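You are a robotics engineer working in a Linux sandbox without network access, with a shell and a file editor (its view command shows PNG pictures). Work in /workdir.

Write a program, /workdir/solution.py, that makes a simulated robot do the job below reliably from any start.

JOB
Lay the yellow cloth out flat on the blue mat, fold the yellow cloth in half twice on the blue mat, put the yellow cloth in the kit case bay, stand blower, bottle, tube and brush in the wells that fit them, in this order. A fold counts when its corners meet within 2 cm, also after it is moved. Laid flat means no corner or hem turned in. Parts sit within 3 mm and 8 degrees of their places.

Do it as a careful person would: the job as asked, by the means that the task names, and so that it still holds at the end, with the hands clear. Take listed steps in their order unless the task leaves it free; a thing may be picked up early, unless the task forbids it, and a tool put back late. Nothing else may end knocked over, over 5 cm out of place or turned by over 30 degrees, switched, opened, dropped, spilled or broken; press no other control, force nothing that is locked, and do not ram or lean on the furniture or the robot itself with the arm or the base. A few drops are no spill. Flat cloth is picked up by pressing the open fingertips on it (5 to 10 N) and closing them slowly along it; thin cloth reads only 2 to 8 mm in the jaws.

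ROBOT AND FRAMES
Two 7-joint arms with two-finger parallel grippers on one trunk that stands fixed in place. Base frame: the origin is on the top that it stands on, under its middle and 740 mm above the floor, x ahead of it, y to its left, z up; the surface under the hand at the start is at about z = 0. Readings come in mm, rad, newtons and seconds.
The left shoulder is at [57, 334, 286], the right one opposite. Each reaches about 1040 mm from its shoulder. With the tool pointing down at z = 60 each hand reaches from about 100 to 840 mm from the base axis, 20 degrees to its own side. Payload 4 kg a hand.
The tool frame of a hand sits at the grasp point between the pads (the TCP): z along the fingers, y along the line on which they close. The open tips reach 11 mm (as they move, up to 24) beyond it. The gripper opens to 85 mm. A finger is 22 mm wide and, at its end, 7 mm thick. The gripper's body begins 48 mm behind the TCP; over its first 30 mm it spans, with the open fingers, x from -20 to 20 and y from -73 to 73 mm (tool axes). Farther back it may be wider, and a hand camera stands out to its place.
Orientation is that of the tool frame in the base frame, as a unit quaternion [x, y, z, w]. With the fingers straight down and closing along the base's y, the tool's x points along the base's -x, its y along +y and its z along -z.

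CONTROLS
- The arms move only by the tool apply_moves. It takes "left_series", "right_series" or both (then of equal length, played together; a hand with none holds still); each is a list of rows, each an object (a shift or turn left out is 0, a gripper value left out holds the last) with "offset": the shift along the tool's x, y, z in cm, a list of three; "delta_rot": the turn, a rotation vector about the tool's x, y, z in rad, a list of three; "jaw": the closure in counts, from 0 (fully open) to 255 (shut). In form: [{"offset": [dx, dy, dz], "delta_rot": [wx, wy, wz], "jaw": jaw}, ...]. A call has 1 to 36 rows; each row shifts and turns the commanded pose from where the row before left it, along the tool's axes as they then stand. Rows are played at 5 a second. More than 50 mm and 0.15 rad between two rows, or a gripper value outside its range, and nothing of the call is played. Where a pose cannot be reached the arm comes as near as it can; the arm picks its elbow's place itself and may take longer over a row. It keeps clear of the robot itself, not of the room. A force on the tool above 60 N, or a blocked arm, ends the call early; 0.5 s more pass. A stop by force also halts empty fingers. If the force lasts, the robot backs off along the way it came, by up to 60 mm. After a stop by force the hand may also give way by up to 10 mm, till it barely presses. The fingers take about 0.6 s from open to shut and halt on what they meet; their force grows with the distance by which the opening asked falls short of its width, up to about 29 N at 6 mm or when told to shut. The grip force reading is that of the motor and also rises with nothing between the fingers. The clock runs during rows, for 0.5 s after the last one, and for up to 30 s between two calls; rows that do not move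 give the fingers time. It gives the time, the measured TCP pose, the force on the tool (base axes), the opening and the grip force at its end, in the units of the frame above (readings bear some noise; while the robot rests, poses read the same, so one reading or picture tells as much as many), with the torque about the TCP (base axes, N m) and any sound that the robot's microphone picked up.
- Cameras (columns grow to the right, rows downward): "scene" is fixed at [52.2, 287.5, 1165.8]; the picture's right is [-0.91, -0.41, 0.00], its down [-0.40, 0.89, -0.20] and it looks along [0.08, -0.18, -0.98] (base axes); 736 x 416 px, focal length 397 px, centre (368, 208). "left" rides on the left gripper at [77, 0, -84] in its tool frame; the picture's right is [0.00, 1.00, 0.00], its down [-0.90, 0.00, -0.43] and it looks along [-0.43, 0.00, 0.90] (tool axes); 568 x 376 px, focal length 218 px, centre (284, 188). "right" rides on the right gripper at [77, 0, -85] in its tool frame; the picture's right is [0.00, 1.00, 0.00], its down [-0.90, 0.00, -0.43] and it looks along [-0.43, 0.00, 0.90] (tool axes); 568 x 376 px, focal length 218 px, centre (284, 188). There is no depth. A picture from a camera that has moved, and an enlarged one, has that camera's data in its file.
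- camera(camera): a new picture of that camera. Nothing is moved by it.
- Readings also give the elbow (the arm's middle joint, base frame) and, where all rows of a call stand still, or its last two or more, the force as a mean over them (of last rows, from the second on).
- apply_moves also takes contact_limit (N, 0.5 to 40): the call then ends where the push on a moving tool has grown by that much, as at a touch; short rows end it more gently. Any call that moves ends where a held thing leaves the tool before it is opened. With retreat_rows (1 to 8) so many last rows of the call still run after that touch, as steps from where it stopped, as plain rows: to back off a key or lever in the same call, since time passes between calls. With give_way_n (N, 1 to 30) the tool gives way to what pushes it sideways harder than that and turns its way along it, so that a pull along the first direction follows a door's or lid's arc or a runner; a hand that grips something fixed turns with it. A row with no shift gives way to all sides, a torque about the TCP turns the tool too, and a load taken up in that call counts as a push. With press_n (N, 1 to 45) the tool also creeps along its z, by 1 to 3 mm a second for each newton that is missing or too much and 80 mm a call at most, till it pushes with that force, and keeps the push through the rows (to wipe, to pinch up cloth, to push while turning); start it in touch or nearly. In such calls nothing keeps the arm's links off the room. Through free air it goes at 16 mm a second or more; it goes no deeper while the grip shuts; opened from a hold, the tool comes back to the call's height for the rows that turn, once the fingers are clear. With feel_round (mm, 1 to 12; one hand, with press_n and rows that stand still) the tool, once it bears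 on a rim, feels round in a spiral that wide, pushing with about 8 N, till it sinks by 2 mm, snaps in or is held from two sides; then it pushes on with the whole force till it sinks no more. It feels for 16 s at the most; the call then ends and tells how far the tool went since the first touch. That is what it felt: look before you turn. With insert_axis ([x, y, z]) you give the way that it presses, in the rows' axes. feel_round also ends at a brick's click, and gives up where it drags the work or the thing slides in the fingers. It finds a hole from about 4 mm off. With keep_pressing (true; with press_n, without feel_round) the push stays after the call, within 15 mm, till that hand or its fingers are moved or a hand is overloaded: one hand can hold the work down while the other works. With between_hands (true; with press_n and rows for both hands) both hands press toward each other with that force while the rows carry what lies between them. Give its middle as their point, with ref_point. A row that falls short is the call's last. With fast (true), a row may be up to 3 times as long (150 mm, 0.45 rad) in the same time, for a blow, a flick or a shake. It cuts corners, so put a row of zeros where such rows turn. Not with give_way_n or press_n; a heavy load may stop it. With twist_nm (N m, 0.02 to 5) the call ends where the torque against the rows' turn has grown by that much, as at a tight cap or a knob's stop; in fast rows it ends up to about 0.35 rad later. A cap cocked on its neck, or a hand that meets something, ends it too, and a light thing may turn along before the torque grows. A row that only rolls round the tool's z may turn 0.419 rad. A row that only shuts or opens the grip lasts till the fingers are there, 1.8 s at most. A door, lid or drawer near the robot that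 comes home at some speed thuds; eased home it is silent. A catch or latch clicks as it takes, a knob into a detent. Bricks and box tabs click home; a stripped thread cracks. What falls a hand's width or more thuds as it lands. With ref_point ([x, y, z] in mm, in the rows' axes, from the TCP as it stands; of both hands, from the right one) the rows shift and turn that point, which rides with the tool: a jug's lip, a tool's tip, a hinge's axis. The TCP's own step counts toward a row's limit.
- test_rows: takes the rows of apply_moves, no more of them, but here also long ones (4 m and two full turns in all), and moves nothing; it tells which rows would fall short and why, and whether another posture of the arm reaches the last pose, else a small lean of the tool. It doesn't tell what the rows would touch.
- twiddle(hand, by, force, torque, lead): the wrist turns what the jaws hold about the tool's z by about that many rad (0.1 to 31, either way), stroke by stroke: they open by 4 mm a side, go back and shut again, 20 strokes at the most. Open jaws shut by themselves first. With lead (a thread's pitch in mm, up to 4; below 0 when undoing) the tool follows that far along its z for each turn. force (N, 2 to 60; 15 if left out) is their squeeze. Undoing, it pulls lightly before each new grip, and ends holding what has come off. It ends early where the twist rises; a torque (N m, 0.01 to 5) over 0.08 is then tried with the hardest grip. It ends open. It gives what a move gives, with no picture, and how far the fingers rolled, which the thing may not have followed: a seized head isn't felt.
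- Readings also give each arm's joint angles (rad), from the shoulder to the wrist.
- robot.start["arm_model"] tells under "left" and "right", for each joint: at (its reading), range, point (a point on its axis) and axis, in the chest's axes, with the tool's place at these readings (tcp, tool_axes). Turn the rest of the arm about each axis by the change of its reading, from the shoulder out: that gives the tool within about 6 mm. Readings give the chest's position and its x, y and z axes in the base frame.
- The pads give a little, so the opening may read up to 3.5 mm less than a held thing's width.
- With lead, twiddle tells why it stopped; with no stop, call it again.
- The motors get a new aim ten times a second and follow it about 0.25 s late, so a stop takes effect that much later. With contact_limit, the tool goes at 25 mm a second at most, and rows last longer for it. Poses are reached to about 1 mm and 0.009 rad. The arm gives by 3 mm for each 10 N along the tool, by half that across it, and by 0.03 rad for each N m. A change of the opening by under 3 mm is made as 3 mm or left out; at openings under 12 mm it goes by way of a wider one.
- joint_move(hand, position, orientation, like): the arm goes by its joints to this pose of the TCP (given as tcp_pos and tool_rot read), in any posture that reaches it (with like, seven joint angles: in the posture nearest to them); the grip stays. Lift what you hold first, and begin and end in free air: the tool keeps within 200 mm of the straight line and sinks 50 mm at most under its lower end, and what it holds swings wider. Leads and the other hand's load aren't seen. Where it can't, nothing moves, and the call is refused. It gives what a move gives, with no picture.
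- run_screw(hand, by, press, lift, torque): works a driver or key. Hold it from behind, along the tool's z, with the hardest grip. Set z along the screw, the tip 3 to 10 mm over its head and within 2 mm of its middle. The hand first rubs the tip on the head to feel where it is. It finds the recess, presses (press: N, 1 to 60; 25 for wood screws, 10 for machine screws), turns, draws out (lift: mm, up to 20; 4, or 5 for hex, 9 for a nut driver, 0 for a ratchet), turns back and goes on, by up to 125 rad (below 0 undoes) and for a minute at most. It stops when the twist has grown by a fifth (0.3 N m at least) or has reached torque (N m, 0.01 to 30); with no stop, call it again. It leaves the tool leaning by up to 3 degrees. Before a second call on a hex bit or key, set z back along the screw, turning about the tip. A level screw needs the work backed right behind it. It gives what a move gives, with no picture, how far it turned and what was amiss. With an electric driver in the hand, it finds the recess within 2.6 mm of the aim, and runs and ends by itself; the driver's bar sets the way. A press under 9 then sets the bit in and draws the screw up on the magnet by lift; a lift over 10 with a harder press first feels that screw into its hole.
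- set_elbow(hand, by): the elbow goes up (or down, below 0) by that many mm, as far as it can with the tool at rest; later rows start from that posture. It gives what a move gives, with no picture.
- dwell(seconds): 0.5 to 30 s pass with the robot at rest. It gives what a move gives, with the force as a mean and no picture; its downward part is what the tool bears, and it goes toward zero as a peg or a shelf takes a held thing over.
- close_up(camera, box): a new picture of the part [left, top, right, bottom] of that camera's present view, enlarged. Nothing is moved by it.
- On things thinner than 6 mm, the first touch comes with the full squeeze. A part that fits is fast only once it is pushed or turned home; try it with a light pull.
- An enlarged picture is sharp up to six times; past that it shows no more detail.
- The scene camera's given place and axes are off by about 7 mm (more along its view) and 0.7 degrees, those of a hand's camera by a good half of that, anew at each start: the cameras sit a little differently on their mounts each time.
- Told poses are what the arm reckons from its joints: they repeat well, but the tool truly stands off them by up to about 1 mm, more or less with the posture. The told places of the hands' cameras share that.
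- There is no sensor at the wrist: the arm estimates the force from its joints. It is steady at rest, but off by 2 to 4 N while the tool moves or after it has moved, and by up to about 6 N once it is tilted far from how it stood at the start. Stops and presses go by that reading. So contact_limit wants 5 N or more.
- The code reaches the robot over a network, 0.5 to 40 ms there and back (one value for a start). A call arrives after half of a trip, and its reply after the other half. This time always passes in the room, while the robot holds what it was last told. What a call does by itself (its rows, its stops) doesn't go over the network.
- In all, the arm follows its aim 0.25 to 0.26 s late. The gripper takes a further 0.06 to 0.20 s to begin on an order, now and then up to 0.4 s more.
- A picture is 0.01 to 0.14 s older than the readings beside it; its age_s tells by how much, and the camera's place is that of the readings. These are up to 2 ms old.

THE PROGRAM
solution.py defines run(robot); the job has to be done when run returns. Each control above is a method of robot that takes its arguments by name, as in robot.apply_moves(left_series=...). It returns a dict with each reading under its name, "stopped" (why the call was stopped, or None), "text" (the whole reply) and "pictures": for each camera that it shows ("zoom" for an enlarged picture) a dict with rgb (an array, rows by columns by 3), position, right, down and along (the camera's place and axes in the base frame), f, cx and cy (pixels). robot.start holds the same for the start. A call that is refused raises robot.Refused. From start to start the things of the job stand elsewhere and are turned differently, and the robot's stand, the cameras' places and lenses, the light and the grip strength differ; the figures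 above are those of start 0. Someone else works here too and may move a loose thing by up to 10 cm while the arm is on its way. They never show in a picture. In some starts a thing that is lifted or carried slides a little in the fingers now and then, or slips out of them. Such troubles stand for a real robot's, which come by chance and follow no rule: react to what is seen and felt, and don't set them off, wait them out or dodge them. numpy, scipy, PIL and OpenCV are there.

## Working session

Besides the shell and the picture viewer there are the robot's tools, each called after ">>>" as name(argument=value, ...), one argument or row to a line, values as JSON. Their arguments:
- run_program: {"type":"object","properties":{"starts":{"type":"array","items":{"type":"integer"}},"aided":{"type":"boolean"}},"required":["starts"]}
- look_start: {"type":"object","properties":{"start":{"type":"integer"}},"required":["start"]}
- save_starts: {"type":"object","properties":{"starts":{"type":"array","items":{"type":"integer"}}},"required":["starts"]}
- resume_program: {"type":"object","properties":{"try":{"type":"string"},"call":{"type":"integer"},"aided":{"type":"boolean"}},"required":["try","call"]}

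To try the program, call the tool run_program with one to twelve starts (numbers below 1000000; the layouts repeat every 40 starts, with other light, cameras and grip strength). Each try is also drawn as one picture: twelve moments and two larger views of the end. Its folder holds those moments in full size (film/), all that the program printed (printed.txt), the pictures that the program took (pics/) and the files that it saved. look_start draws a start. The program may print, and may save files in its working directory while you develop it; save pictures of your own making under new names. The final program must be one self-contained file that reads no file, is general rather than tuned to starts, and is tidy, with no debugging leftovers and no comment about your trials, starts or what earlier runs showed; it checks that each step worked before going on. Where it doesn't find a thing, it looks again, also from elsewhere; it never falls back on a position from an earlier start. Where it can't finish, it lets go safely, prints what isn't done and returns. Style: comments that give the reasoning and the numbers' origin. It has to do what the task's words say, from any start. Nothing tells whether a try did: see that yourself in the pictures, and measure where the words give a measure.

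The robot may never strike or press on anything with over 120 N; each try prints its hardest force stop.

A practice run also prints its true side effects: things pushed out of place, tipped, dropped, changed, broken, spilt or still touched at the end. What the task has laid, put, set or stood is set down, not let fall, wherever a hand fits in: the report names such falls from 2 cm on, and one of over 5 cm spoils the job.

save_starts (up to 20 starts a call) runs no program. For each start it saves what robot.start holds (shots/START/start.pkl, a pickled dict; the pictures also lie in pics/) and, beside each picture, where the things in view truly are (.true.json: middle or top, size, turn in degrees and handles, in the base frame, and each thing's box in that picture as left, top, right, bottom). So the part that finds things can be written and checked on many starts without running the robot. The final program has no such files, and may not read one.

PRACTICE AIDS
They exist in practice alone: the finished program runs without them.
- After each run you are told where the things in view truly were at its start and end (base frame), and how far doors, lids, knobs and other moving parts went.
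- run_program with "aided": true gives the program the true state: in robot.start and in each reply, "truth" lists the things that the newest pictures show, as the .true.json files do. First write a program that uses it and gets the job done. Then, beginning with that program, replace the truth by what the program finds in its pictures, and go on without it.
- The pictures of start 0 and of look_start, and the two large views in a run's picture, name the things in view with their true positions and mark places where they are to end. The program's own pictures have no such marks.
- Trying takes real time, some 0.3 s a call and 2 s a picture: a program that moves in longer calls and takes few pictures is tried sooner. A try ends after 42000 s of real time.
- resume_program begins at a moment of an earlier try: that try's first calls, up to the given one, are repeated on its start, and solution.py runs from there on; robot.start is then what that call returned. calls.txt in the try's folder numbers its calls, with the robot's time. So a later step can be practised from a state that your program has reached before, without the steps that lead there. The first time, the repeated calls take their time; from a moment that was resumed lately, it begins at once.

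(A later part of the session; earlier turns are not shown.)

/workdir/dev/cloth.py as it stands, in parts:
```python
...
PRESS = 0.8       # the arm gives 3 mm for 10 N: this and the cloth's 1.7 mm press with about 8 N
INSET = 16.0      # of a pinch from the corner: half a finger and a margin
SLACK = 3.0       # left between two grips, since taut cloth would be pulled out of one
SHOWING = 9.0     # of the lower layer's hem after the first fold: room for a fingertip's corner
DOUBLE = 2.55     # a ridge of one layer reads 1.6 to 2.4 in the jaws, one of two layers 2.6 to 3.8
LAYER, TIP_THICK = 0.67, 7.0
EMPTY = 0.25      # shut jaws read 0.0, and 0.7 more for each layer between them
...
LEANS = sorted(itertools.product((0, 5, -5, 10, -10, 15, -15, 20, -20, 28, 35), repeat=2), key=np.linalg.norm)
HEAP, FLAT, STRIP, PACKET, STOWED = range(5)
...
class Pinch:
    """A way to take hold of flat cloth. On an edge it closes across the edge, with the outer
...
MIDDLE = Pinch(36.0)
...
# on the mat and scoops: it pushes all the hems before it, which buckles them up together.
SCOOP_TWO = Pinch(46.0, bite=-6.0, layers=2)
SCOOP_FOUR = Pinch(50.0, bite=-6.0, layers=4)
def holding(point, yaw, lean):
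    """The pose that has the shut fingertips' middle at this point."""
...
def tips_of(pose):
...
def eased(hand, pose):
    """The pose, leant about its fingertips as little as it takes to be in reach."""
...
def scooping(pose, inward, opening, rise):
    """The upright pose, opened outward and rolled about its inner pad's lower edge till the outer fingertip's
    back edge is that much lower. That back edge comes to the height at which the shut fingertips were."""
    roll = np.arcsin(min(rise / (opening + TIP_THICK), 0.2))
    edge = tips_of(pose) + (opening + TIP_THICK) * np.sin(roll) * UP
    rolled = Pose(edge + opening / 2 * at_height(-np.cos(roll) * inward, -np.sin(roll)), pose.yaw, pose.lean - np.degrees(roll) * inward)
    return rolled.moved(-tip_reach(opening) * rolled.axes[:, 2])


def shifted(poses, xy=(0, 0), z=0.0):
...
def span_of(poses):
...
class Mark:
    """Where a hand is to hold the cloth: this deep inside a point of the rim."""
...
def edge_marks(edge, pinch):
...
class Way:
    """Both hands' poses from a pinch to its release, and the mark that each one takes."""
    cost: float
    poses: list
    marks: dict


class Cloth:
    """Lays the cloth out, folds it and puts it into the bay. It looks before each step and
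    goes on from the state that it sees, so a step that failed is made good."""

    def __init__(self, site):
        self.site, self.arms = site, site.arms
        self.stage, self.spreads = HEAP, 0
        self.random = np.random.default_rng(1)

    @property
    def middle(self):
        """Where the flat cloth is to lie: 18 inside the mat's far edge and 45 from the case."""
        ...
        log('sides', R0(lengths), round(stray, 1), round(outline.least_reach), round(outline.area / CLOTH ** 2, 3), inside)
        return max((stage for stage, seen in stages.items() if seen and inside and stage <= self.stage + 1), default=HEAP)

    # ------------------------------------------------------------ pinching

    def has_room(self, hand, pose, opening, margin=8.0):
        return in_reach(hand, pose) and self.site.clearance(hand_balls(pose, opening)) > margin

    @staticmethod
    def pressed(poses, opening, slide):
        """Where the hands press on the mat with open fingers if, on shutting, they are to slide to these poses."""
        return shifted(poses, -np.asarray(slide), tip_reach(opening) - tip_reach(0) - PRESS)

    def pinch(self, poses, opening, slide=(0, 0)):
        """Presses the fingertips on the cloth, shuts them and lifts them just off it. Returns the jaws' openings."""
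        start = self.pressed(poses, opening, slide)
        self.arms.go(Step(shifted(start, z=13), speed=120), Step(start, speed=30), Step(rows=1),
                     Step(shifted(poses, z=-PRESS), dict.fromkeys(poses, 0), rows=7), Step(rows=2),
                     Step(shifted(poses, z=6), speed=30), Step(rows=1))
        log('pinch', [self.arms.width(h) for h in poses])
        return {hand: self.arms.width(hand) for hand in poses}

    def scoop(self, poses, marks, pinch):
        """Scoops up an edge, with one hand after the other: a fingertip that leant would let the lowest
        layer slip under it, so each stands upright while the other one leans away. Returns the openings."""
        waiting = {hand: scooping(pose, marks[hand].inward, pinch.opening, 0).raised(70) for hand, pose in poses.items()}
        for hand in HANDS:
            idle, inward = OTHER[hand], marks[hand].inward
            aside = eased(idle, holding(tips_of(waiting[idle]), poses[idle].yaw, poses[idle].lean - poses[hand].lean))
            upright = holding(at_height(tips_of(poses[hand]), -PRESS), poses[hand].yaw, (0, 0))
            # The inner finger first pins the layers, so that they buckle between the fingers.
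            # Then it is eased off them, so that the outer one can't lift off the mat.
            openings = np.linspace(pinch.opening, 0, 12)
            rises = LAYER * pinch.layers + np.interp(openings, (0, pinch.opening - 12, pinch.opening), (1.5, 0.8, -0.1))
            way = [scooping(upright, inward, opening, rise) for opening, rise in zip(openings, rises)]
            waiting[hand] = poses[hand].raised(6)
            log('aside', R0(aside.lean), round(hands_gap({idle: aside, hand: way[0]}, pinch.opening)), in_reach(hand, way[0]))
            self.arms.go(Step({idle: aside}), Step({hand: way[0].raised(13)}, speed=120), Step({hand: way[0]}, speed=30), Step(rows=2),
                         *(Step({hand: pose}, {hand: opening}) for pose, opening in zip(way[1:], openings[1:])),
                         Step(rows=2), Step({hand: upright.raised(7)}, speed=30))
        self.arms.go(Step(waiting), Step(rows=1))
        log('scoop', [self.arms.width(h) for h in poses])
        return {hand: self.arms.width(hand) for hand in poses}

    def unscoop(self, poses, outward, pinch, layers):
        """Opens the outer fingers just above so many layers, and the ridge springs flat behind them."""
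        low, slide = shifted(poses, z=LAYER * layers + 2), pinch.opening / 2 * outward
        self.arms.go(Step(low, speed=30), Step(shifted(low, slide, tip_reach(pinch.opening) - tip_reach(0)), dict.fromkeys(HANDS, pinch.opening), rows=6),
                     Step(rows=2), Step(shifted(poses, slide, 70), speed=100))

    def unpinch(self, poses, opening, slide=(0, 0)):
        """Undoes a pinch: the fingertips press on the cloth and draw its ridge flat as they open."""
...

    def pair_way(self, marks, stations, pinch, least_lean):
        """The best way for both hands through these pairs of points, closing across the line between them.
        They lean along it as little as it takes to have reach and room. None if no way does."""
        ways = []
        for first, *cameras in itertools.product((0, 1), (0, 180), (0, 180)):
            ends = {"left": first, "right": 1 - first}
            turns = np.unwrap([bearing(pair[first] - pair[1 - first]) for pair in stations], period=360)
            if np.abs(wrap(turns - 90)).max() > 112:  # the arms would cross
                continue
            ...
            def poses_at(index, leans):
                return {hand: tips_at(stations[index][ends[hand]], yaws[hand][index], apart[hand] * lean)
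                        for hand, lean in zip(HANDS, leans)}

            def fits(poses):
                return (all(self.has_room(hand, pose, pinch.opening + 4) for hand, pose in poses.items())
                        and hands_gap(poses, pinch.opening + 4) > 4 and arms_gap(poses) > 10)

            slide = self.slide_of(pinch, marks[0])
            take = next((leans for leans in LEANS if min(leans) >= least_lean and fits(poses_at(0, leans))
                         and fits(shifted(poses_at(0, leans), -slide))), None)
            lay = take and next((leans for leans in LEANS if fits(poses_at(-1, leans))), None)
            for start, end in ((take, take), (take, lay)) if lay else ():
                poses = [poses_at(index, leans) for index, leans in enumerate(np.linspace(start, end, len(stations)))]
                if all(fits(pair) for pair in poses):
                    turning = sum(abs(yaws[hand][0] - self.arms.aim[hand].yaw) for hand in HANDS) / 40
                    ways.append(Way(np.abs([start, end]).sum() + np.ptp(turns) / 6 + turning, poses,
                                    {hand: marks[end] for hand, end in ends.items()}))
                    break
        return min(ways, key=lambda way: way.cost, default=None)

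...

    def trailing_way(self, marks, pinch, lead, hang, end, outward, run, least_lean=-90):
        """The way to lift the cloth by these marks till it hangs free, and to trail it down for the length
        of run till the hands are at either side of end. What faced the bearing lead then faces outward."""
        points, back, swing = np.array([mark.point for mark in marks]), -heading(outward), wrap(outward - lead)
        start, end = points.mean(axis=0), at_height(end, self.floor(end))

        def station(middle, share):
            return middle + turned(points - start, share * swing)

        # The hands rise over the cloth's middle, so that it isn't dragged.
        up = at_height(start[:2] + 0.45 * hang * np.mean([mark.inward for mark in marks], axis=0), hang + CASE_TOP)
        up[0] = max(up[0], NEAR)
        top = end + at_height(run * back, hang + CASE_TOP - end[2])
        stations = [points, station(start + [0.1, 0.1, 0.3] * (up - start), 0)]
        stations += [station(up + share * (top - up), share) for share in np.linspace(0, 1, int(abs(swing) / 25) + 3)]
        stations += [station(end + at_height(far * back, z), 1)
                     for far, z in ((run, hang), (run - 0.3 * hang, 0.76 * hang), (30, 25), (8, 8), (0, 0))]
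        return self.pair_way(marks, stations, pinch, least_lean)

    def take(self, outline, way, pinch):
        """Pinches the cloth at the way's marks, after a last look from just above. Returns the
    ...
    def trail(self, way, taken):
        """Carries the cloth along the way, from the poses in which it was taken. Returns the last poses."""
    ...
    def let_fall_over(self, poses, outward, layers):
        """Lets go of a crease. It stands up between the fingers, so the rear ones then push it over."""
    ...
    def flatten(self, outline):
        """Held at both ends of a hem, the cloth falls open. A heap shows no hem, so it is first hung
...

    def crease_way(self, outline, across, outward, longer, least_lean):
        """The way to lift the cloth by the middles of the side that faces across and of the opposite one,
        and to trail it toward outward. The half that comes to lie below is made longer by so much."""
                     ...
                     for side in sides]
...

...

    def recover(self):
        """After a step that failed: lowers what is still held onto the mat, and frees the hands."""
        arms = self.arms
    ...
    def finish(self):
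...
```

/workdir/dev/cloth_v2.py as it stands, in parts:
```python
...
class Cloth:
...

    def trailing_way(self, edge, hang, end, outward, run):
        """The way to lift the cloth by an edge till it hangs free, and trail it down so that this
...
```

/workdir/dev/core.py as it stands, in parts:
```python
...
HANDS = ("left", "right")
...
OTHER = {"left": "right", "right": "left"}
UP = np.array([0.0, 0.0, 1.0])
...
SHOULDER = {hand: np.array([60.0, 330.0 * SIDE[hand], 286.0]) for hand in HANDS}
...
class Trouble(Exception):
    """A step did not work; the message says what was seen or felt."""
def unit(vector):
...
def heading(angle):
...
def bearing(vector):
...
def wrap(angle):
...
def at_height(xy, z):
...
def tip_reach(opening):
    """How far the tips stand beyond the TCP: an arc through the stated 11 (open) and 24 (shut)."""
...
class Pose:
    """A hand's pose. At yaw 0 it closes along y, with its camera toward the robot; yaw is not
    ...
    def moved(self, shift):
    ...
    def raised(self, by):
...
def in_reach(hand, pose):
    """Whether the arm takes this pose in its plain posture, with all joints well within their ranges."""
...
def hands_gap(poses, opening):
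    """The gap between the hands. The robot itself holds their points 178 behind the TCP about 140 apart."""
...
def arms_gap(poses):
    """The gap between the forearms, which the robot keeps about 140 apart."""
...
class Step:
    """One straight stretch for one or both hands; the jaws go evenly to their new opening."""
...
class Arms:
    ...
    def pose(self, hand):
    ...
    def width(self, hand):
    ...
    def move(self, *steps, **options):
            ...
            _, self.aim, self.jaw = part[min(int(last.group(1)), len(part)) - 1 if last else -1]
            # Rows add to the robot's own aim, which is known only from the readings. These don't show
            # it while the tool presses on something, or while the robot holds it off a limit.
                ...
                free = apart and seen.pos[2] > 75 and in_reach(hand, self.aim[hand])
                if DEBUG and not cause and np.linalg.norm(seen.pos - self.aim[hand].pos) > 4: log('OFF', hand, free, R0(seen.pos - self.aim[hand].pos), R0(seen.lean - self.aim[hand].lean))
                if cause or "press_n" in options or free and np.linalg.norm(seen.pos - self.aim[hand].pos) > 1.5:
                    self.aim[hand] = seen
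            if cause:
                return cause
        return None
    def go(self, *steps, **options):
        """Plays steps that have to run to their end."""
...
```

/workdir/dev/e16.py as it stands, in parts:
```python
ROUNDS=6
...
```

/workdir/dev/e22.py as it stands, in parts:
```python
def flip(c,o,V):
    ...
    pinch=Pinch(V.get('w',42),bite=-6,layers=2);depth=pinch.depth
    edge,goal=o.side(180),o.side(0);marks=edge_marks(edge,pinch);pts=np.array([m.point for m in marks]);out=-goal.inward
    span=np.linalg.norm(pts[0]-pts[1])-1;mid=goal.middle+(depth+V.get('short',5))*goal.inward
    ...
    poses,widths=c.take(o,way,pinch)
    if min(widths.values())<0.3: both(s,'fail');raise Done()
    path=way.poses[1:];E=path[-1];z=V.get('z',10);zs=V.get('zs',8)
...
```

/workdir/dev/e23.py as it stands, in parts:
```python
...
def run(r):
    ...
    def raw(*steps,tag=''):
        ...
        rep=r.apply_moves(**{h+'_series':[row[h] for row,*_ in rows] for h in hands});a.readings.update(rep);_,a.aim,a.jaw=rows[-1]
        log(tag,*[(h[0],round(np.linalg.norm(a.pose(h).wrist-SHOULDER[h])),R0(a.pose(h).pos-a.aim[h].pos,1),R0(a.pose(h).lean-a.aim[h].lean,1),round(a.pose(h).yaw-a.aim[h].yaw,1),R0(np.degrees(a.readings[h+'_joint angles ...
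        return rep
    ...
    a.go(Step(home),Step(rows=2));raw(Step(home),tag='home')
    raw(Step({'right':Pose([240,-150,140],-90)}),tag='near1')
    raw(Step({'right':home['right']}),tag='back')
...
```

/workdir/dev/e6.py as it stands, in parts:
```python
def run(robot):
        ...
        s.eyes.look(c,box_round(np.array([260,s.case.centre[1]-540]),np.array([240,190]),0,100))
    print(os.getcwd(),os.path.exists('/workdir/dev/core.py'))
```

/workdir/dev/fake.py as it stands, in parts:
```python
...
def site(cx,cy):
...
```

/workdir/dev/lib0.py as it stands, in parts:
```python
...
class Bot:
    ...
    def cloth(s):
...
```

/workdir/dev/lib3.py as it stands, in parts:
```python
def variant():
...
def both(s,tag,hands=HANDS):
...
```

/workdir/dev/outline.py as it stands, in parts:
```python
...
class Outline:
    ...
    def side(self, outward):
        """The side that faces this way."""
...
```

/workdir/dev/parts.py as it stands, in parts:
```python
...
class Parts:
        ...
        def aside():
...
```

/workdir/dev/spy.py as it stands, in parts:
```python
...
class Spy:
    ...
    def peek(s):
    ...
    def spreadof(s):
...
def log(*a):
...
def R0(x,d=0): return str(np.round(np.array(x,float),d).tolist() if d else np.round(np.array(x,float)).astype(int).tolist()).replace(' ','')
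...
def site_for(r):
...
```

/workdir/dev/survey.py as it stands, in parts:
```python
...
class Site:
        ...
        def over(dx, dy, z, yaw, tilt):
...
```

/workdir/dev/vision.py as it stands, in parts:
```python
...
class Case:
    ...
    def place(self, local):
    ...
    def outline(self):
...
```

```bash
cd /workdir; d=$(ls -d runs/*_start* | tail -1); tr -d "'" < $d/log.txt | cut -c1-330
```

```text
#2 4s home (l, 424, [-0.6,0.0,-0.1], [0.1,0.1], np.float64(0.0), [10,21,-12,111,6,48,64]) (r, 423, [-0.7,0.2,0.5], [-0.2,-0.2], np.float64(0.0), [-17,30,-52,110,29,54,41])
#3 6s near1 (r, 301, [-0.5,-0.2,0.1], [-0.2,-0.2], np.float64(0.0), [-3,17,-57,133,23,40,19])
#4 8s back (r, 424, [0.3,-0.2,0.2], [-0.2,-0.2], np.float64(0.0), [-17,30,-52,110,30,54,41])
#5 10s near2 (r, 263, [-0.3,-0.7,0.6], [-0.0,-0.2], np.float64(0.0), [-9,10,-65,140,16,37,21])
#5 10s ["right joints allow a turn about the tools z of: [3.665, -4.363]"]
#6 12s back (r, 425, [0.3,0.5,0.0], [-0.0,-0.0], np.float64(0.0), [-17,31,-52,110,30,54,40])
#7 13s home (l, 424, [-0.6,0.1,-0.1], [0.1,0.1], np.float64(0.0), [10,21,-12,111,6,48,64]) (r, 425, [0.0,0.6,0.1], [-0.0,-0.0], np.float64(0.0), [-17,31,-52,110,30,54,40])
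#8 15s close (l, 445, [-13.9,30.3,-3.3], [0.4,6.1], np.float64(0.6), [19,25,-17,107,3,46,54]) (r, 457, [-17.7,-31.2,-3.1], [2.8,-4.4], np.float64(0.4), [-3,35,-52,104,27,55,31])
#8 15s ["left joints allow a turn about the tools z of: [3.142, -5.061]", "right joints allow a turn about the tools z of: [5.061, -3.142]"]
#9 16s back (l, 424, [-0.7,0.3,-0.3], [-0.1,-0.1], np.float64(0.1), [10,21,-14,111,7,48,63]) (r, 424, [-0.8,-0.7,0.4], [-0.0,-0.0], np.float64(0.0), [-17,30,-52,110,29,54,41])
#10 18s home (l, 426, [0.9,-0.3,0.5], [-0.1,-0.1], np.float64(0.1), [10,21,-14,111,7,48,63]) (r, 425, [0.5,0.3,-0.5], [-0.0,-0.2], np.float64(0.0), [-17,30,-52,110,29,54,41])
#11 20s there and back (r, 425, [0.8,0.4,-0.3], [-0.0,-0.2], np.float64(0.0), [-17,30,-52,110,29,54,41])
```

```bash
cd /workdir; python3 - <<'EOF'
s=open('dev/e23.py').read()
s=s[:s.index("    raw(Step({'right':Pose([240")]+'''    for p in ([180,-178,135],[170,-190,135],[160,-200,125]):
        rep=raw(Step({'right':Pose(p,-90)}),tag='near %d'%np.linalg.norm(Pose(p,-90).wrist-SHOULDER['right']));log([l[:150] for l in rep['text'].split('\\n') if not l.startswith(('left_','right_','chest','clock','right joints'))])
        raw(Step({'right':home['right']}),tag='back')
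        a.aim={h:a.pose(h) for h in HANDS};raw(Step(home),tag='home')
'''
s=s.replace("round(a.pose(h).yaw-a.aim[h].yaw,1)","round(float(a.pose(h).yaw-a.aim[h].yaw),1)")
open('dev/e23.py','w').write(s)
EOF
./mk core spy e23
```

```text
(no output)
```

>>> run_program(
  starts=[11],
  aided=true,
)

```text
start 11: the program ran to its end; ended at 22 s after 11 calls; force stops 0; side effects: none; picture: runs/041_start11/film.png
truly, at the start (base frame, mm): yellow cloth middle [256.0, -31.0, 16.0], its own corners [[302.0, -169.0, 1.0], [236.0, -82.0, 2.0], [288.0, 77.0, 1.0], [283.0, -52.0, 34.0]], 25% lying open; blue mat top [235.0, -40.0, 0.0], turned 90.0 degrees; kit case bay top [377.0, 260.0, 4.0], turned 90.0 degrees; air blower middle [179.0, -324.0, 58.0], turned -146.0 degrees; lens fluid bottle middle [153.0, -167.0, 40.0], turned 176.0 degrees; swab tube middle [273.0, -245.0, 40.0], turned -76.0 degrees; lens brush middle [294.0, -288.0, 37.0], turned 58.0 degrees; kit case middle [345.0, 260.0, 14.0], turned 90.0 degrees
truly, at the end (base frame, mm): yellow cloth middle [256.0, -31.0, 16.0], its own corners [[302.0, -169.0, 1.0], [236.0, -82.0, 2.0], [288.0, 77.0, 1.0], [283.0, -52.0, 34.0]], 25% lying open; blue mat top [235.0, -40.0, 0.0], turned 90.0 degrees; kit case bay top [377.0, 260.0, 4.0], turned 90.0 degrees; air blower middle [179.0, -324.0, 58.0], turned -146.0 degrees; lens fluid bottle middle [153.0, -167.0, 40.0], turned 176.0 degrees; swab tube middle [273.0, -245.0, 40.0], turned -76.0 degrees; lens brush middle [294.0, -288.0, 37.0], turned 58.0 degrees; kit case middle [345.0, 260.0, 14.0], turned 90.0 degrees; brown shipping box lid flap middle [315.0, 543.0, 2.0], turned to 0.0 degrees (shut 90.0, open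 0.0)
truly, parts that move: brown shipping box lid flap turns from 90 (shut) to 0 (open) degrees: 0 at the start, 0 to 0 on the way, 0 at the end
ok 22s stages  troubles 0
```

```bash
cd /workdir; d=$(ls -d runs/*_start* | tail -1); tr -d "'" < $d/log.txt | grep -v home | cut -c1-230
```

```text
#3 7s near 250 (r, 249, [-0.6,-0.4,-0.2], [-0.0,-0.2], 0.0, [-9,9,-65,142,14,34,22])
#3 7s []
#4 9s back (r, 425, [0.1,0.0,0.0], [-0.0,-0.2], 0.0, [-17,30,-52,110,29,54,41])
#6 12s near 238 (r, 239, [-0.3,-0.5,-0.2], [-0.0,0.2], 0.0, [-15,6,-69,144,10,34,28])
#6 12s []
#7 14s back (r, 425, [-0.2,-0.2,0.0], [-0.0,0.2], 0.0, [-17,30,-52,110,29,54,41])
#9 18s    ! [right hand out of reach, approached as far as the arm can: row 6 (row 6: joint 4 at its end (1 is at the shoulder); short by 20.0 mm and 0.0 rad)]
#9 18s near 221 (r, 235, [20.0,0.6,3.8], [0.2,0.1], 0.1, [-24,23,-88,145,37,40,-3])
#9 18s [right hand out of reach, approached as far as the arm can: row 6 (row 6: joint 4 at its end (1 is at the shoulder); short by 20.0 mm and 0.0 rad)]
#10 20s back (r, 444, [19.4,1.0,2.8], [0.2,0.1], 0.0, [-25,45,-73,106,47,67,26])
```

```bash
cd /workdir; grep -rhE "changed by as much|so far" runs/*/printed.txt runs/*/log.txt 2>/dev/null | cut -c1-420 | awk '{k=substr($0,30,40); if(!s[k]++) print}' | head -6
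```

```text
[11.7 23s] r [268.5, -106.7, 24.5] want [268.0, -107.0, 15.0] F[-0.7, -1.4, 2.4] w30.0 g0.2 ["stopped in row 6 (right hand): the force on the tool changed by as much as was asked; the commanded pose now lies on the row's line, as far along as the tool got"]
[#62 32s] ['stops so far: 1', 'stopped in row 7 (left hand): the arm was blocked (arm near the other arm); the commanded pose is now the measured one']
[#63 33s] ['stops so far: 1']
[#77 105s] ['the left upper arm leant on something, up to 56 N', 'hardest press of base, trunk or arm so far: 53 N', 'stopped in row 10 (left hand): the arm was blocked (upper arm on something outside); the commanded pose is now the measured one']
[#79 108s] ['the left upper arm leant on something, up to 7 N', 'hardest press of base, trunk or arm so far: 53 N']
[#80 114s] ['hardest press of base, trunk or arm so far: 53 N']
```

```bash
cd /workdir; python3 - <<'EOF'
p='dev/core.py';s=open(p).read()
s=s.replace("if DEBUG and not cause and np.linalg.norm(seen.pos - self.aim[hand].pos) > 4: log('OFF', hand, free, R0(seen.pos - self.aim[hand].pos), R0(seen.lean - self.aim[hand].lean))",
"if DEBUG and not cause and (np.linalg.norm(seen.pos - self.aim[hand].pos) > 4 or np.linalg.norm(seen.lean - self.aim[hand].lean) > 1): log('OFF', hand, free, R0(seen.pos - self.aim[hand].pos, 1), R0(seen.lean - self.aim[hand].lean, 1), round(hands_gap(self.aim, max(self.jaw.values()))), round(arms_gap(self.aim)))")
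open(p,'w').write(s)
s=open('dev/e22.py').read()
s=s.replace("if min(widths.values())<0.3: both","if min(widths.values())<0.3 or V.get('only'): both")
open('dev/e22.py','w').write(s)
EOF
echo "w=42,only=1" > dev/state/queue; ./mk core vision survey outline hang cloth parts spy lib3 e22
```

```text
(no output)
```

>>> resume_program(
  try="020_start11",
  call=294,
  aided=true,
)

```text
start 11: the program ran to its end; ended at 433 s after 15 calls; force stops 0; side effects: oc cloth is still touched; picture: runs/042_start11/film.png
truly, at the start (base frame, mm): yellow cloth middle [256.0, -31.0, 16.0], its own corners [[302.0, -169.0, 1.0], [236.0, -82.0, 2.0], [288.0, 77.0, 1.0], [283.0, -52.0, 34.0]], 25% lying open; blue mat top [235.0, -40.0, 0.0], turned 90.0 degrees; kit case bay top [377.0, 260.0, 4.0], turned 90.0 degrees; air blower middle [179.0, -324.0, 58.0], turned -146.0 degrees; lens fluid bottle middle [153.0, -167.0, 40.0], turned 176.0 degrees; swab tube middle [273.0, -245.0, 40.0], turned -76.0 degrees; lens brush middle [294.0, -288.0, 37.0], turned 58.0 degrees; kit case middle [345.0, 260.0, 14.0], turned 90.0 degrees
truly, at the end (base frame, mm): yellow cloth middle [354.0, -81.0, 4.0], its own corners [[514.0, -19.0, 1.0], [233.0, -10.0, 18.0], [233.0, -4.0, 29.0], [509.0, -19.0, 2.0]], 45% lying open; blue mat top [235.0, -40.0, 0.0], turned 90.0 degrees; kit case bay top [377.0, 260.0, 4.0], turned 90.0 degrees; air blower middle [176.0, -381.0, 58.0], turned -146.0 degrees; lens fluid bottle middle [399.0, -365.0, 40.0], turned -93.0 degrees; swab tube middle [256.0, -364.0, 40.0], turned -46.0 degrees; lens brush middle [335.0, -378.0, 37.0], turned 58.0 degrees; kit case middle [345.0, 260.0, 14.0], turned 90.0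 degrees; leaflet middle [-181.0, -40.0, 133.0], turned -90.0 degrees
stop 433s stages  troubles 0
```

```bash
cd /workdir; ./sv 200 30
```

```text
#4 413s VARIANT {w: 42, only: 1} 04:28:04
#7 420s way 50 [(272, -15), (-268, 5), (270, -15), (-270, 5)]
#8 420s shift [1,1] 0.98
#9 420s shift [-1,3] 0.98
#9 420s aside [7,-5] 18 True
#10 426s aside [0,10] 20 False
#11 432s OFF right False [1.0,4.3,0.5] [4.7,1.1] 17 40
#12 433s OFF right False [0.1,4.2,0.8] [4.7,1.0] 17 39
#12 433s scoop [2.6, 1.9]
#15 433s fail [[514,-19,1],[233,-10,18],[233,-4,29],[509,-19,2]] top 34 open 0.45 MISS1 13 [233,-19,9] [2.6, 1.9]
```

```bash
cd /workdir; python3 - <<'EOF'
p='dev/core.py';s=open(p).read()
old=s[s.index("            # Rows add to the robot's own aim"):s.index("            if cause:\n                return cause")]
new='''            # Rows add to the robot's own aim, which it resets at a stop or at a joint's end. The readings
            # show that aim, except while the tool presses on something or the hands are held apart.
            apart = hands_gap(self.aim, max(self.jaw.values())) > 8
            for hand in hands:
                seen, aim = self.pose(hand), self.aim[hand]
                astray = (np.linalg.norm(seen.lean - aim.lean) > 1.5
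                          or np.linalg.norm(seen.pos - aim.pos) > 1.5 and seen.pos[2] > 75)
                if DEBUG and not cause and (np.linalg.norm(seen.pos - aim.pos) > 4 or np.linalg.norm(seen.lean - aim.lean) > 1): log('OFF', hand, apart, R0(seen.pos - aim.pos, 1), R0(seen.lean - aim.lean, 1))
                if cause or "press_n" in options or astray and apart:
                    self.aim[hand] = seen
'''
s=s.replace(old,new);open(p,'w').write(s)
p='dev/cloth.py';s=open(p).read()
s=s.replace("min(rise / (opening + TIP_THICK), 0.2)","min(rise / (opening + TIP_THICK), 0.1)")
s=s.replace("            log('aside', R0(aside.lean), round(hands_gap({idle: aside, hand: way[0]}, pinch.opening)), in_reach(hand, way[0]))\n","")
open(p,'w').write(s)
s=open('dev/e22.py').read()
s=s.replace("edge,goal=o.side(180),o.side(0)","edge,goal=o.side(0),o.side(180)")
open('dev/e22.py','w').write(s)
EOF
echo "w=42" > dev/state/queue; ./mk core vision survey outline hang cloth parts spy lib3 e22
```

```text
(no output)
```

>>> resume_program(
  try="020_start11",
  call=294,
  aided=true,
)

```text
start 11: the program ran to its end; ended at 443 s after 19 calls; force stops 0; side effects: oc cloth is still touched; picture: runs/043_start11/film.png
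truly, at the start (base frame, mm): yellow cloth middle [256.0, -31.0, 16.0], its own corners [[302.0, -169.0, 1.0], [236.0, -82.0, 2.0], [288.0, 77.0, 1.0], [283.0, -52.0, 34.0]], 25% lying open; blue mat top [235.0, -40.0, 0.0], turned 90.0 degrees; kit case bay top [377.0, 260.0, 4.0], turned 90.0 degrees; air blower middle [179.0, -324.0, 58.0], turned -146.0 degrees; lens fluid bottle middle [153.0, -167.0, 40.0], turned 176.0 degrees; swab tube middle [273.0, -245.0, 40.0], turned -76.0 degrees; lens brush middle [294.0, -288.0, 37.0], turned 58.0 degrees; kit case middle [345.0, 260.0, 14.0], turned 90.0 degrees
truly, at the end (base frame, mm): yellow cloth middle [278.0, -83.0, 4.0], its own corners [[206.0, -7.0, 12.0], [200.0, -20.0, 2.0], [198.0, -13.0, 1.0], [206.0, -5.0, 11.0]], 26% lying open; blue mat top [235.0, -40.0, 0.0], turned 90.0 degrees; kit case bay top [377.0, 260.0, 4.0], turned 90.0 degrees; air blower middle [176.0, -381.0, 58.0], turned -146.0 degrees; lens fluid bottle middle [399.0, -365.0, 40.0], turned -93.0 degrees; swab tube middle [256.0, -364.0, 40.0], turned -46.0 degrees; lens brush middle [335.0, -378.0, 37.0], turned 58.0 degrees; kit case middle [345.0, 260.0, 14.0], turned 90.0 degrees; leaflet middle [-181.0, -40.0, 133.0], turned -90.0 degrees
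Trouble('a move ended early: right hand out of reach, approached as far as the arm can: row 5 (row 5: joint 4, 7 at its end (1 is at the shoulder); sh 443s stages  troubles 0
```

```bash
cd /workdir; ./sv 200 30
```

```text
#4 413s VARIANT {w: 42} 04:33:56
#7 420s way 30 [(270, -5), (-270, -5), (272, -10), (-268, 0)]
#8 420s shift [0,0] 0.99
#9 420s shift [0,3] 0.99
#12 432s scoop [3.2, 2.6]
#14 437s landed [[239,-8,10],[200,-20,3],[198,-14,1],[239,-6,14]] top 35 open 0.26 MISS1 7 MISS2 44 [238,-22,13] [3.2, 2.6]
#18 440s open [[224,-7,20],[200,-20,2],[198,-13,1],[217,-6,15]] top 20 open 0.26 MISS1 9 MISS2 33 [211,-23,12] [59.5, 60.5]
#19 443s    ! [right hand out of reach, approached as far as the arm can: row 5 (row 5: joint 4, 7 at its end (1 is at the shoulder); short by 9.0 mm and 0.0 rad)]
#19 443s Traceback (most recent call last):
  File "solution.py", line 2229, in run
    try: f(r);end=ok
         ~^^^
  File "solution.py", line 2286, in run
    V=variant();s=site_for(r);c=Cloth(s);o=cached_look(c,strip11);flip(c,o,V)
                                                                    ~~~~^^^^^^^
  File "solution.py", line 2278, in flip
    a.go(Step(shifted(E,(w/2-3)*out,zs+drop),speed=35),Step(shifted(E,(w/2+depth+10)*out,zs+drop),speed=35),Step(shifted(E,(w/2+depth+14)*out,70)),Step(rows=2));both(s,swept)
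    ~~~~^^^^^^^^^^^^^^^^^^^^^^^^^^^^^^^^^^^^^^^^^^^^^^^^^^^^^^^^^^^^^^^^^^^^^^^^^^^^^^^^^^^^^^^^^^^^^^^^^^^^^^^^^^^^^^^^^^^^^^^^^^^^^^^^^^^^^^^^^^^^^^^^^^^^^^^^
  File "solution.py", line 300, in go
    raise Trouble(f"a move ended early: {cause}")
<run_path>.Trouble: a move ended early: right hand out of reach, approached as far as the arm can: row 5 (row 5: joint 4, 7 at its end (1 is at the shoulder); short by 9.0 mm and 0.0 rad)
```

View /workdir/pics/a.png

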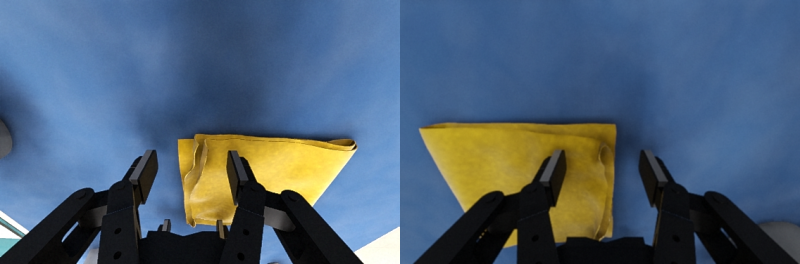

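```bash
cd /workdir; cp dev/cloth.py dev/cloth_v4.py; python3 - <<'EOF'
p='dev/cloth.py';s=open(p).read()
s=s.replace('''SHOWING = 9.0     # of the lower layer's hem after the first fold: room for a fingertip's corner
''','''LOOP = 7.0        # of the lower half goes into the crease's loop when it is trailed down
''')
# scoop as a plan
old=s[s.index("    def scoop(self, poses, marks, pinch):"):s.index("    def unscoop(")]
new='''    @staticmethod
    def scoop_steps(poses, marks, pinch):
        """The steps that scoop up an edge, with one hand after the other: a fingertip that leant would let
        the lowest layer slip under it, so each stands upright while the other one leans away."""
        waiting = {hand: scooping(pose, marks[hand].inward, pinch.opening, 0).raised(70) for hand, pose in poses.items()}
        openings, steps = np.linspace(pinch.opening, 0, 12), []
        # The inner finger first pins the layers, so that they buckle between the fingers.
        # Then it is eased off them, so that the outer one can't lift off the mat.
        rises = LAYER * pinch.layers + np.interp(openings, (0, pinch.opening - 12, pinch.opening), (1.5, 0.8, -0.1))
        for hand, idle in OTHER.items():
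            aside = eased(idle, holding(tips_of(waiting[idle]), poses[idle].yaw, poses[idle].lean - poses[hand].lean))
            upright = holding(at_height(tips_of(poses[hand]), -PRESS), poses[hand].yaw, (0, 0))
            way = [scooping(upright, marks[hand].inward, opening, rise) for opening, rise in zip(openings, rises)]
            waiting[hand] = poses[hand].raised(6)
            steps += [Step({idle: aside}), Step({hand: way[0].raised(13)}, speed=120), Step({hand: way[0]}, speed=30), Step(rows=2),
                      *(Step({hand: pose}, {hand: opening}) for pose, opening in zip(way[1:], openings[1:])),
                      Step(rows=2), Step({hand: upright.raised(7)}, speed=30)]
        return steps + [Step(waiting), Step(rows=1)]

    def can_scoop(self, way, pinch):
        return all(self.has_room(hand, pose, pinch.opening, 5)
                   for step in self.scoop_steps(way.poses[0], way.marks, pinch) for hand, pose in (step.poses or {}).items())

    def scoop(self, poses, marks, pinch):
        """Returns the jaws' openings."""
        self.arms.go(*self.scoop_steps(poses, marks, pinch))
        log('scoop', [self.arms.width(h) for h in poses])
        if DEBUG: SPY.peek(); log('scooped', SPY.cloth(), SPY.spreadof())
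        return {hand: self.arms.width(hand) for hand in poses}

'''
s=s.replace(old,new)
s=s.replace("def pair_way(self, marks, stations, pinch, least_lean):","def pair_way(self, marks, stations, pinch):")
s=s.replace('''            take = next((leans for leans in LEANS if min(leans) >= least_lean and fits(poses_at(0, leans))
                         and fits(shifted(poses_at(0, leans), -slide))), None)''','''            take = next((leans for leans in LEANS if fits(poses_at(0, leans)) and fits(shifted(poses_at(0, leans), -slide))), None)''')
s=s.replace('''                    ways.append(Way(np.abs([start, end]).sum() + np.ptp(turns) / 6 + turning, poses,
                                    {hand: marks[end] for hand, end in ends.items()}))
                    break
        return min(ways, key=lambda way: way.cost, default=None)''','''                    ways.append(Way(np.abs([start, end]).sum() + np.ptp(turns) / 6 + turning, poses,
                                    {hand: marks[index] for hand, index in ends.items()}))
                    break
        return cheapest(way for way in ways if pinch.layers == 1 or self.can_scoop(way, pinch))''')
s=s.replace('''    marks: dict


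class Cloth:''','''    marks: dict


def cheapest(ways):
    return min(filter(None, ways), key=lambda way: way.cost, default=None)


class Cloth:''')
s=s.replace("outward, run, least_lean=-90):","outward, run):").replace("return self.pair_way(marks, stations, pinch, least_lean)","return self.pair_way(marks, stations, pinch)")
s=s.replace("        self.stage, self.spreads = HEAP, 0\n","        self.stage, self.spreads = HEAP, 0\n        self.hems, self.ends = -90.0, 0.0  # the bearings that the first and the second fold's free edges face\n")
old=s[s.index("    def crease_way("):s.index("    def recover(self):")]
new='''    def crease_way(self, outline, across, outward):
        """The way to lift the cloth by the middles of the side that faces across and of the opposite one, and
        to trail it toward outward. It ends midway between the shoulders, where both hands reach all of it."""
        sides, end = [outline.side(across), outline.side(across + 180)], np.array([self.middle[0], 0]) + CLOTH / 4 * heading(outward)
        leads = bearing(sides[0].middle - sides[1].middle) + np.array([90, -90])
        return cheapest(self.trailing_way([Mark(side.middle - LOOP / 2 * heading(lead), side.inward, INSET) for side in sides],
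                                          MIDDLE, lead, CLOTH / 2 + 8, end, outward, 240)
                        for lead in leads if abs(wrap(outward - lead)) < 125)

    def fold_once(self, outline):
        """Lifted along its middle, the cloth hangs with its halves face to face, and is trailed down so.
        The corners are never touched, so they stay flat. The crease is laid along x, which puts the
        hands side by side for the next fold; it is trailed toward the case, which is then not in the way."""
        ways = [self.crease_way(outline, across, 90) for across in (0, 90)]
        for way in sorted(filter(None, ways), key=lambda way: way.cost):
            log('fold 1', round(bearing(span_of(way.poses[0]))))
            poses, widths = self.take(outline, way, MIDDLE) or (None, None)
            if poses and min(widths.values()) > EMPTY:
                self.let_fall_over(self.trail(way, poses), 90, 2)
                return
            if poses:
                self.unpinch(poses, MIDDLE.opening)
                raise Trouble("the cloth wasn't pinched up for its first fold")
        self.start_over(outline)

    def start_over(self, outline):
        self.stage = HEAP
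        self.flatten(outline)

    def flip_way(self, outline, toward):
        """The way to turn one end of the strip over onto the one that faces toward. The arch is lower than
        a half circle, so the lower half isn't lifted. The hand that has the cloth's corners aims for theirs."""
        marks, goals = (edge_marks(outline.side(facing), SCOOP_TWO) for facing in (toward + 180, toward))
        points, ends = np.array([mark.point for mark in marks]), np.array([mark.point for mark in goals[::-1]])
        hem = np.argmax(points[:, :2] @ heading(self.hems))
        ends[1 - hem] = ends[hem] + (np.linalg.norm(points[0] - points[1]) - 1) * unit(ends[1 - hem] - ends[hem])
        ends += at_height(4 * goals[0].inward, 0)  # the stretch under the rear finger lies flat as well
        stations = [points + (1 - np.cos(angle)) / 2 * (ends - points) + 85 * np.sin(angle) * UP
                    for angle in np.radians([0, 20, 45, 70, 90, 110, 135, 155, 172, 180])]
        return self.pair_way(marks, stations, SCOOP_TWO)

    def brush_out(self, poses, ahead):
        """Lets go of an end that was turned over. The scooped ridge falls forward with its hems bent back,
        so the rear fingers then brush it out, 4 above the packet: touching, they would drag its upper half."""
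        opening = 56.0
        above, rear = tip_reach(opening) - tip_reach(0) + 8, opening / 2 - 3
        self.arms.go(Step(shifted(poses, rear * ahead, above + 4), dict.fromkeys(HANDS, opening), rows=6), Step(rows=3))
        if DEBUG: both(self.site, 'open')
        self.arms.go(*(Step(shifted(poses, far * ahead, above), speed=35) for far in (rear, rear + SCOOP_TWO.depth + 13)),
                     Step(shifted(poses, (rear + SCOOP_TWO.depth + 17) * ahead, 70)))
        if DEBUG: both(self.site, 'swept')

    def fold_again(self, outline):
        """Two layers can't be pinched up by their middle, so the strip's near end is scooped up and turned over."""
        along = bearing(-min(outline.sides, key=lambda side: side.length).inward)
        for toward in sorted((along, along + 180), key=lambda toward: abs(wrap(toward))):
            way = self.flip_way(outline, toward)
            log('fold 2', round(toward), bool(way))
            poses, widths = way and self.take(outline, way, SCOOP_TWO) or (None, None)
            if poses and min(widths.values()) > EMPTY:
                path = [{hand: pose.moved(poses[hand].pos - way.poses[0][hand].pos) for hand, pose in pair.items()} for pair in way.poses]
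                self.arms.go(*(Step(pair, speed=90) for pair in path[1:-1]), Step(shifted(path[-1], z=10), speed=40), Step(rows=2))
                self.ends = toward
                self.brush_out(path[-1], heading(toward))
                return
            if poses:
                self.unscoop(poses, -heading(toward), SCOOP_TWO)
                raise Trouble("the strip wasn't scooped up for the second fold")
        self.start_over(outline)

    def stow(self, outline):
        """Carries the packet by its free ends, which keeps its corners together, and trails it into the bay."""
        case, edge, depth = self.site.case, outline.side(self.ends), SCOOP_FOUR.depth
        lead = bearing(-edge.inward)
        for turn in sorted((0, 90, -90, 180), key=lambda turn: abs(wrap(case.turn + turn - lead)))[:3]:
            way = self.trailing_way(edge_marks(edge, SCOOP_FOUR), SCOOP_FOUR, lead, CLOTH / 2 - depth + 12,
                                    case.place(BAY_MIDDLE + (CLOTH / 4 - depth) * heading(turn)), case.turn + turn, 135)
            log('stow', turn, bool(way))
            poses, widths = way and self.take(outline, way, SCOOP_FOUR) or (None, None)
            if poses and min(widths.values()) > EMPTY:
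                self.unscoop(self.trail(way, poses), heading(case.turn + turn), SCOOP_FOUR)
                if DEBUG: both(self.site, 'stowed')
                return
            if poses:
                self.unscoop(poses, heading(lead), SCOOP_FOUR)
                raise Trouble("the folded cloth wasn't scooped up")
        self.start_over(outline)

'''
s=s.replace(old,new)
s=s.replace("def unscoop(self, poses, outward, pinch, layers):","def unscoop(self, poses, outward, pinch):").replace("just above so many layers, and","just above the layers, and").replace("shifted(poses, z=LAYER * layers + 2)","shifted(poses, z=LAYER * pinch.layers + 2)")
s=s.replace("SCOOP_TWO = Pinch(46.0,","SCOOP_TWO = Pinch(42.0,")
s=s.replace("        self.hems, self.ends = -90.0, 0.0  # the bearings that the first and the second fold's free edges face\n","        self.ends = 0.0  # the bearing that the packet's free ends face\n").replace("hem = np.argmax(points[:, :2] @ heading(self.hems))","hem = np.argmin(points[:, 1])")
open(p,'w').write(s)
EOF
cat dev/e16.py; cat > dev/e24.py <<'EOF'
@guarded
def run(r):
    V=variant();s=site_for(r);c=Cloth(s);c.stage=V.get('stage',HEAP)
    global ROUNDS;ROUNDS=V.get('rounds',4)
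    globals().update({k:v for k,v in V.items() if k.isupper()})
    c.finish()
EOF
echo "rounds=4" > dev/state/queue; ./mk core vision survey outline hang cloth parts spy lib3 e24
```

```text
ROUNDS=6
STOP=lambda c:len(SPY.stages)>1 and SPY.stages[-2]>=1 and SPY.stages[-1]==0
@guarded
def run(r):
    s=site_for(r);c=Cloth(s);p=Parts(s)
    c.finish()
    p.locate()
    for n in WELLS: p.stand(n)
```

>>> resume_program(
  try="018_start11",
  call=256,
  aided=true,
)

```text
start 11: the program ran to its end; ended at 552 s after 110 calls; force stops 0; side effects: none; picture: runs/044_start11/film.png
truly, at the start (base frame, mm): yellow cloth middle [256.0, -31.0, 16.0], its own corners [[302.0, -169.0, 1.0], [236.0, -82.0, 2.0], [288.0, 77.0, 1.0], [283.0, -52.0, 34.0]], 25% lying open; blue mat top [235.0, -40.0, 0.0], turned 90.0 degrees; kit case bay top [377.0, 260.0, 4.0], turned 90.0 degrees; air blower middle [179.0, -324.0, 58.0], turned -146.0 degrees; lens fluid bottle middle [153.0, -167.0, 40.0], turned 176.0 degrees; swab tube middle [273.0, -245.0, 40.0], turned -76.0 degrees; lens brush middle [294.0, -288.0, 37.0], turned 58.0 degrees; kit case middle [345.0, 260.0, 14.0], turned 90.0 degrees
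truly, at the end (base frame, mm): yellow cloth middle [349.0, -65.0, 4.0], its own corners [[481.0, -151.0, 1.0], [503.0, -133.0, 8.0], [211.0, -135.0, 7.0], [208.0, -132.0, 1.0]], 47% lying open; blue mat top [235.0, -40.0, 0.0], turned 90.0 degrees; kit case bay top [377.0, 260.0, 4.0], turned 90.0 degrees; air blower middle [176.0, -381.0, 58.0], turned -146.0 degrees; lens fluid bottle middle [399.0, -365.0, 40.0], turned -93.0 degrees; swab tube middle [256.0, -364.0, 40.0], turned -46.0 degrees; lens brush middle [335.0, -378.0, 37.0], turned 58.0 degrees; kit case middle [345.0, 260.0, 14.0], turned 90.0 degrees; leaflet middle [-181.0, -40.0, 133.0], turned -90.0 degrees
truly, parts that move: brown shipping box lid flap turns from 90 (shut) to 0 (open) degrees: 0 at the start, 0 to 0 on the way, 0 at the end; brown shipping box lid turns from 90 (shut) to 0 (open) degrees: 0 at the start, 0 to 0 on the way, 0 at the end; brown shipping box right lid wing turns from 90 (shut) to 0 (open) degrees: 0 at the start, 0 to 0 on the way, 0 at the end; brown shipping box left lid wing turns from 90 (shut) to 0 (open) degrees: 0 at the start, 0 to 0 on the way, 0 at the end
Trouble("the cloth didn't come to lie as it should") 552s stages 1230 troubles 0
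```

```bash
cd /workdir; ./sv 200 50
```

```text
#4 368s VARIANT {rounds: 4} 05:24:27
#16 376s sides [[310,312],[313,313]] 7.7 303 1.013 True
#16 376s STAGE 1 [[194,-217,1],[200,97,1],[504,99,1],[503,-211,1]] top 11 open 0.99 
#16 376s fold 1 1
#19 379s way 4 [(1, 0), (1, 0), (0, 0), (0, 0)]
#20 379s shift [1,0] 0.99
#21 379s shift [0,0] 0.98
#22 395s pinch [1.9, 1.9]
#24 398s hanging [1.9, 1.9] MISS1 12
#38 413s sides [[152,153],[318,312]] 5.8 149 0.505 True
#38 413s STAGE 2 [[199,-66,1],[205,-63,1],[519,-62,4],[509,-64,2]] top 15 open 0.51 MISS1 10
#38 413s fold 2 359 False
#38 413s fold 2 179 True
#41 420s way 30 [(272, -5), (-268, -5), (269, -5), (-271, -5)]
#42 420s shift [0,-2] 0.98
#43 420s shift [0,1] 0.98
#45 431s scoop [3.5, 2.6]
#46 431s scooped [[204,-68,1],[210,-65,1],[483,-53,19],[483,-54,6]] top 25 open 0.46 MISS1 13
#51 439s open [[204,-69,1],[210,-66,1],[227,-60,16],[230,-59,13]] top 19 open 0.26 MISS1 7 MISS2 30 [217,65,8] [56.0, 57.0]
#55 442s swept [[204,-69,1],[210,-66,1],[217,-59,10],[213,-62,14]] top 17 open 0.26 MISS1 7 MISS2 19 [164,66,71] [56.0, 57.0]
#69 466s sides [[157,155],[157,157]] 3.9 151 0.258 True
#69 466s STAGE 3 [[204,-69,1],[210,-66,1],[217,-59,10],[213,-62,14]] top 17 open 0.26 MISS1 7 MISS2 19
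#69 466s stow 180 False
#69 466s stow -90 False
#69 466s stow 90 False
#69 466s spread 147 faces -178 to 180
#72 475s way 30 [(272, -5), (-268, -5), (270, -5), (-270, -5)]
#73 475s shift [0,-2] 0.98
#74 475s shift [-1,2] 0.99
#75 480s pinch [1.9, 1.9]
#77 486s hanging [1.9, 1.9] MISS1 9
#92 511s sides [[153,156],[314,315]] 7.5 141 0.506 True
#92 511s STAGE 0 [[525,-122,1],[531,-118,2],[219,-127,10],[220,-130,9]] top 12 open 0.49 MISS1 7
#92 511s spread 312 faces -89 to 0
#95 517s way 19 [(1, 0), (-179, 0), (90, 0), (-90, 0)]
#96 517s shift [1,-1] 0.99
#97 517s shift [-3,0] 0.97
#98 521s pinch [1.9, 0.0]
#99 525s spread 136 faces -180 to 180
#103 535s way 40 [(270, -10), (-270, -5), (270, -10), (-270, -5)]
#104 535s shift [2,3] 0.96
#105 535s shift [1,4] 0.97
#106 539s pinch [2.6, 2.6]
#108 545s hanging [2.6, 2.6] MISS1 22
#110 552s Traceback (most recent call last):
  File "solution.py", line 2270, in run
    try: f(r);end=ok
         ~^^^
  File "solution.py", line 2310, in run
    c.finish()
```

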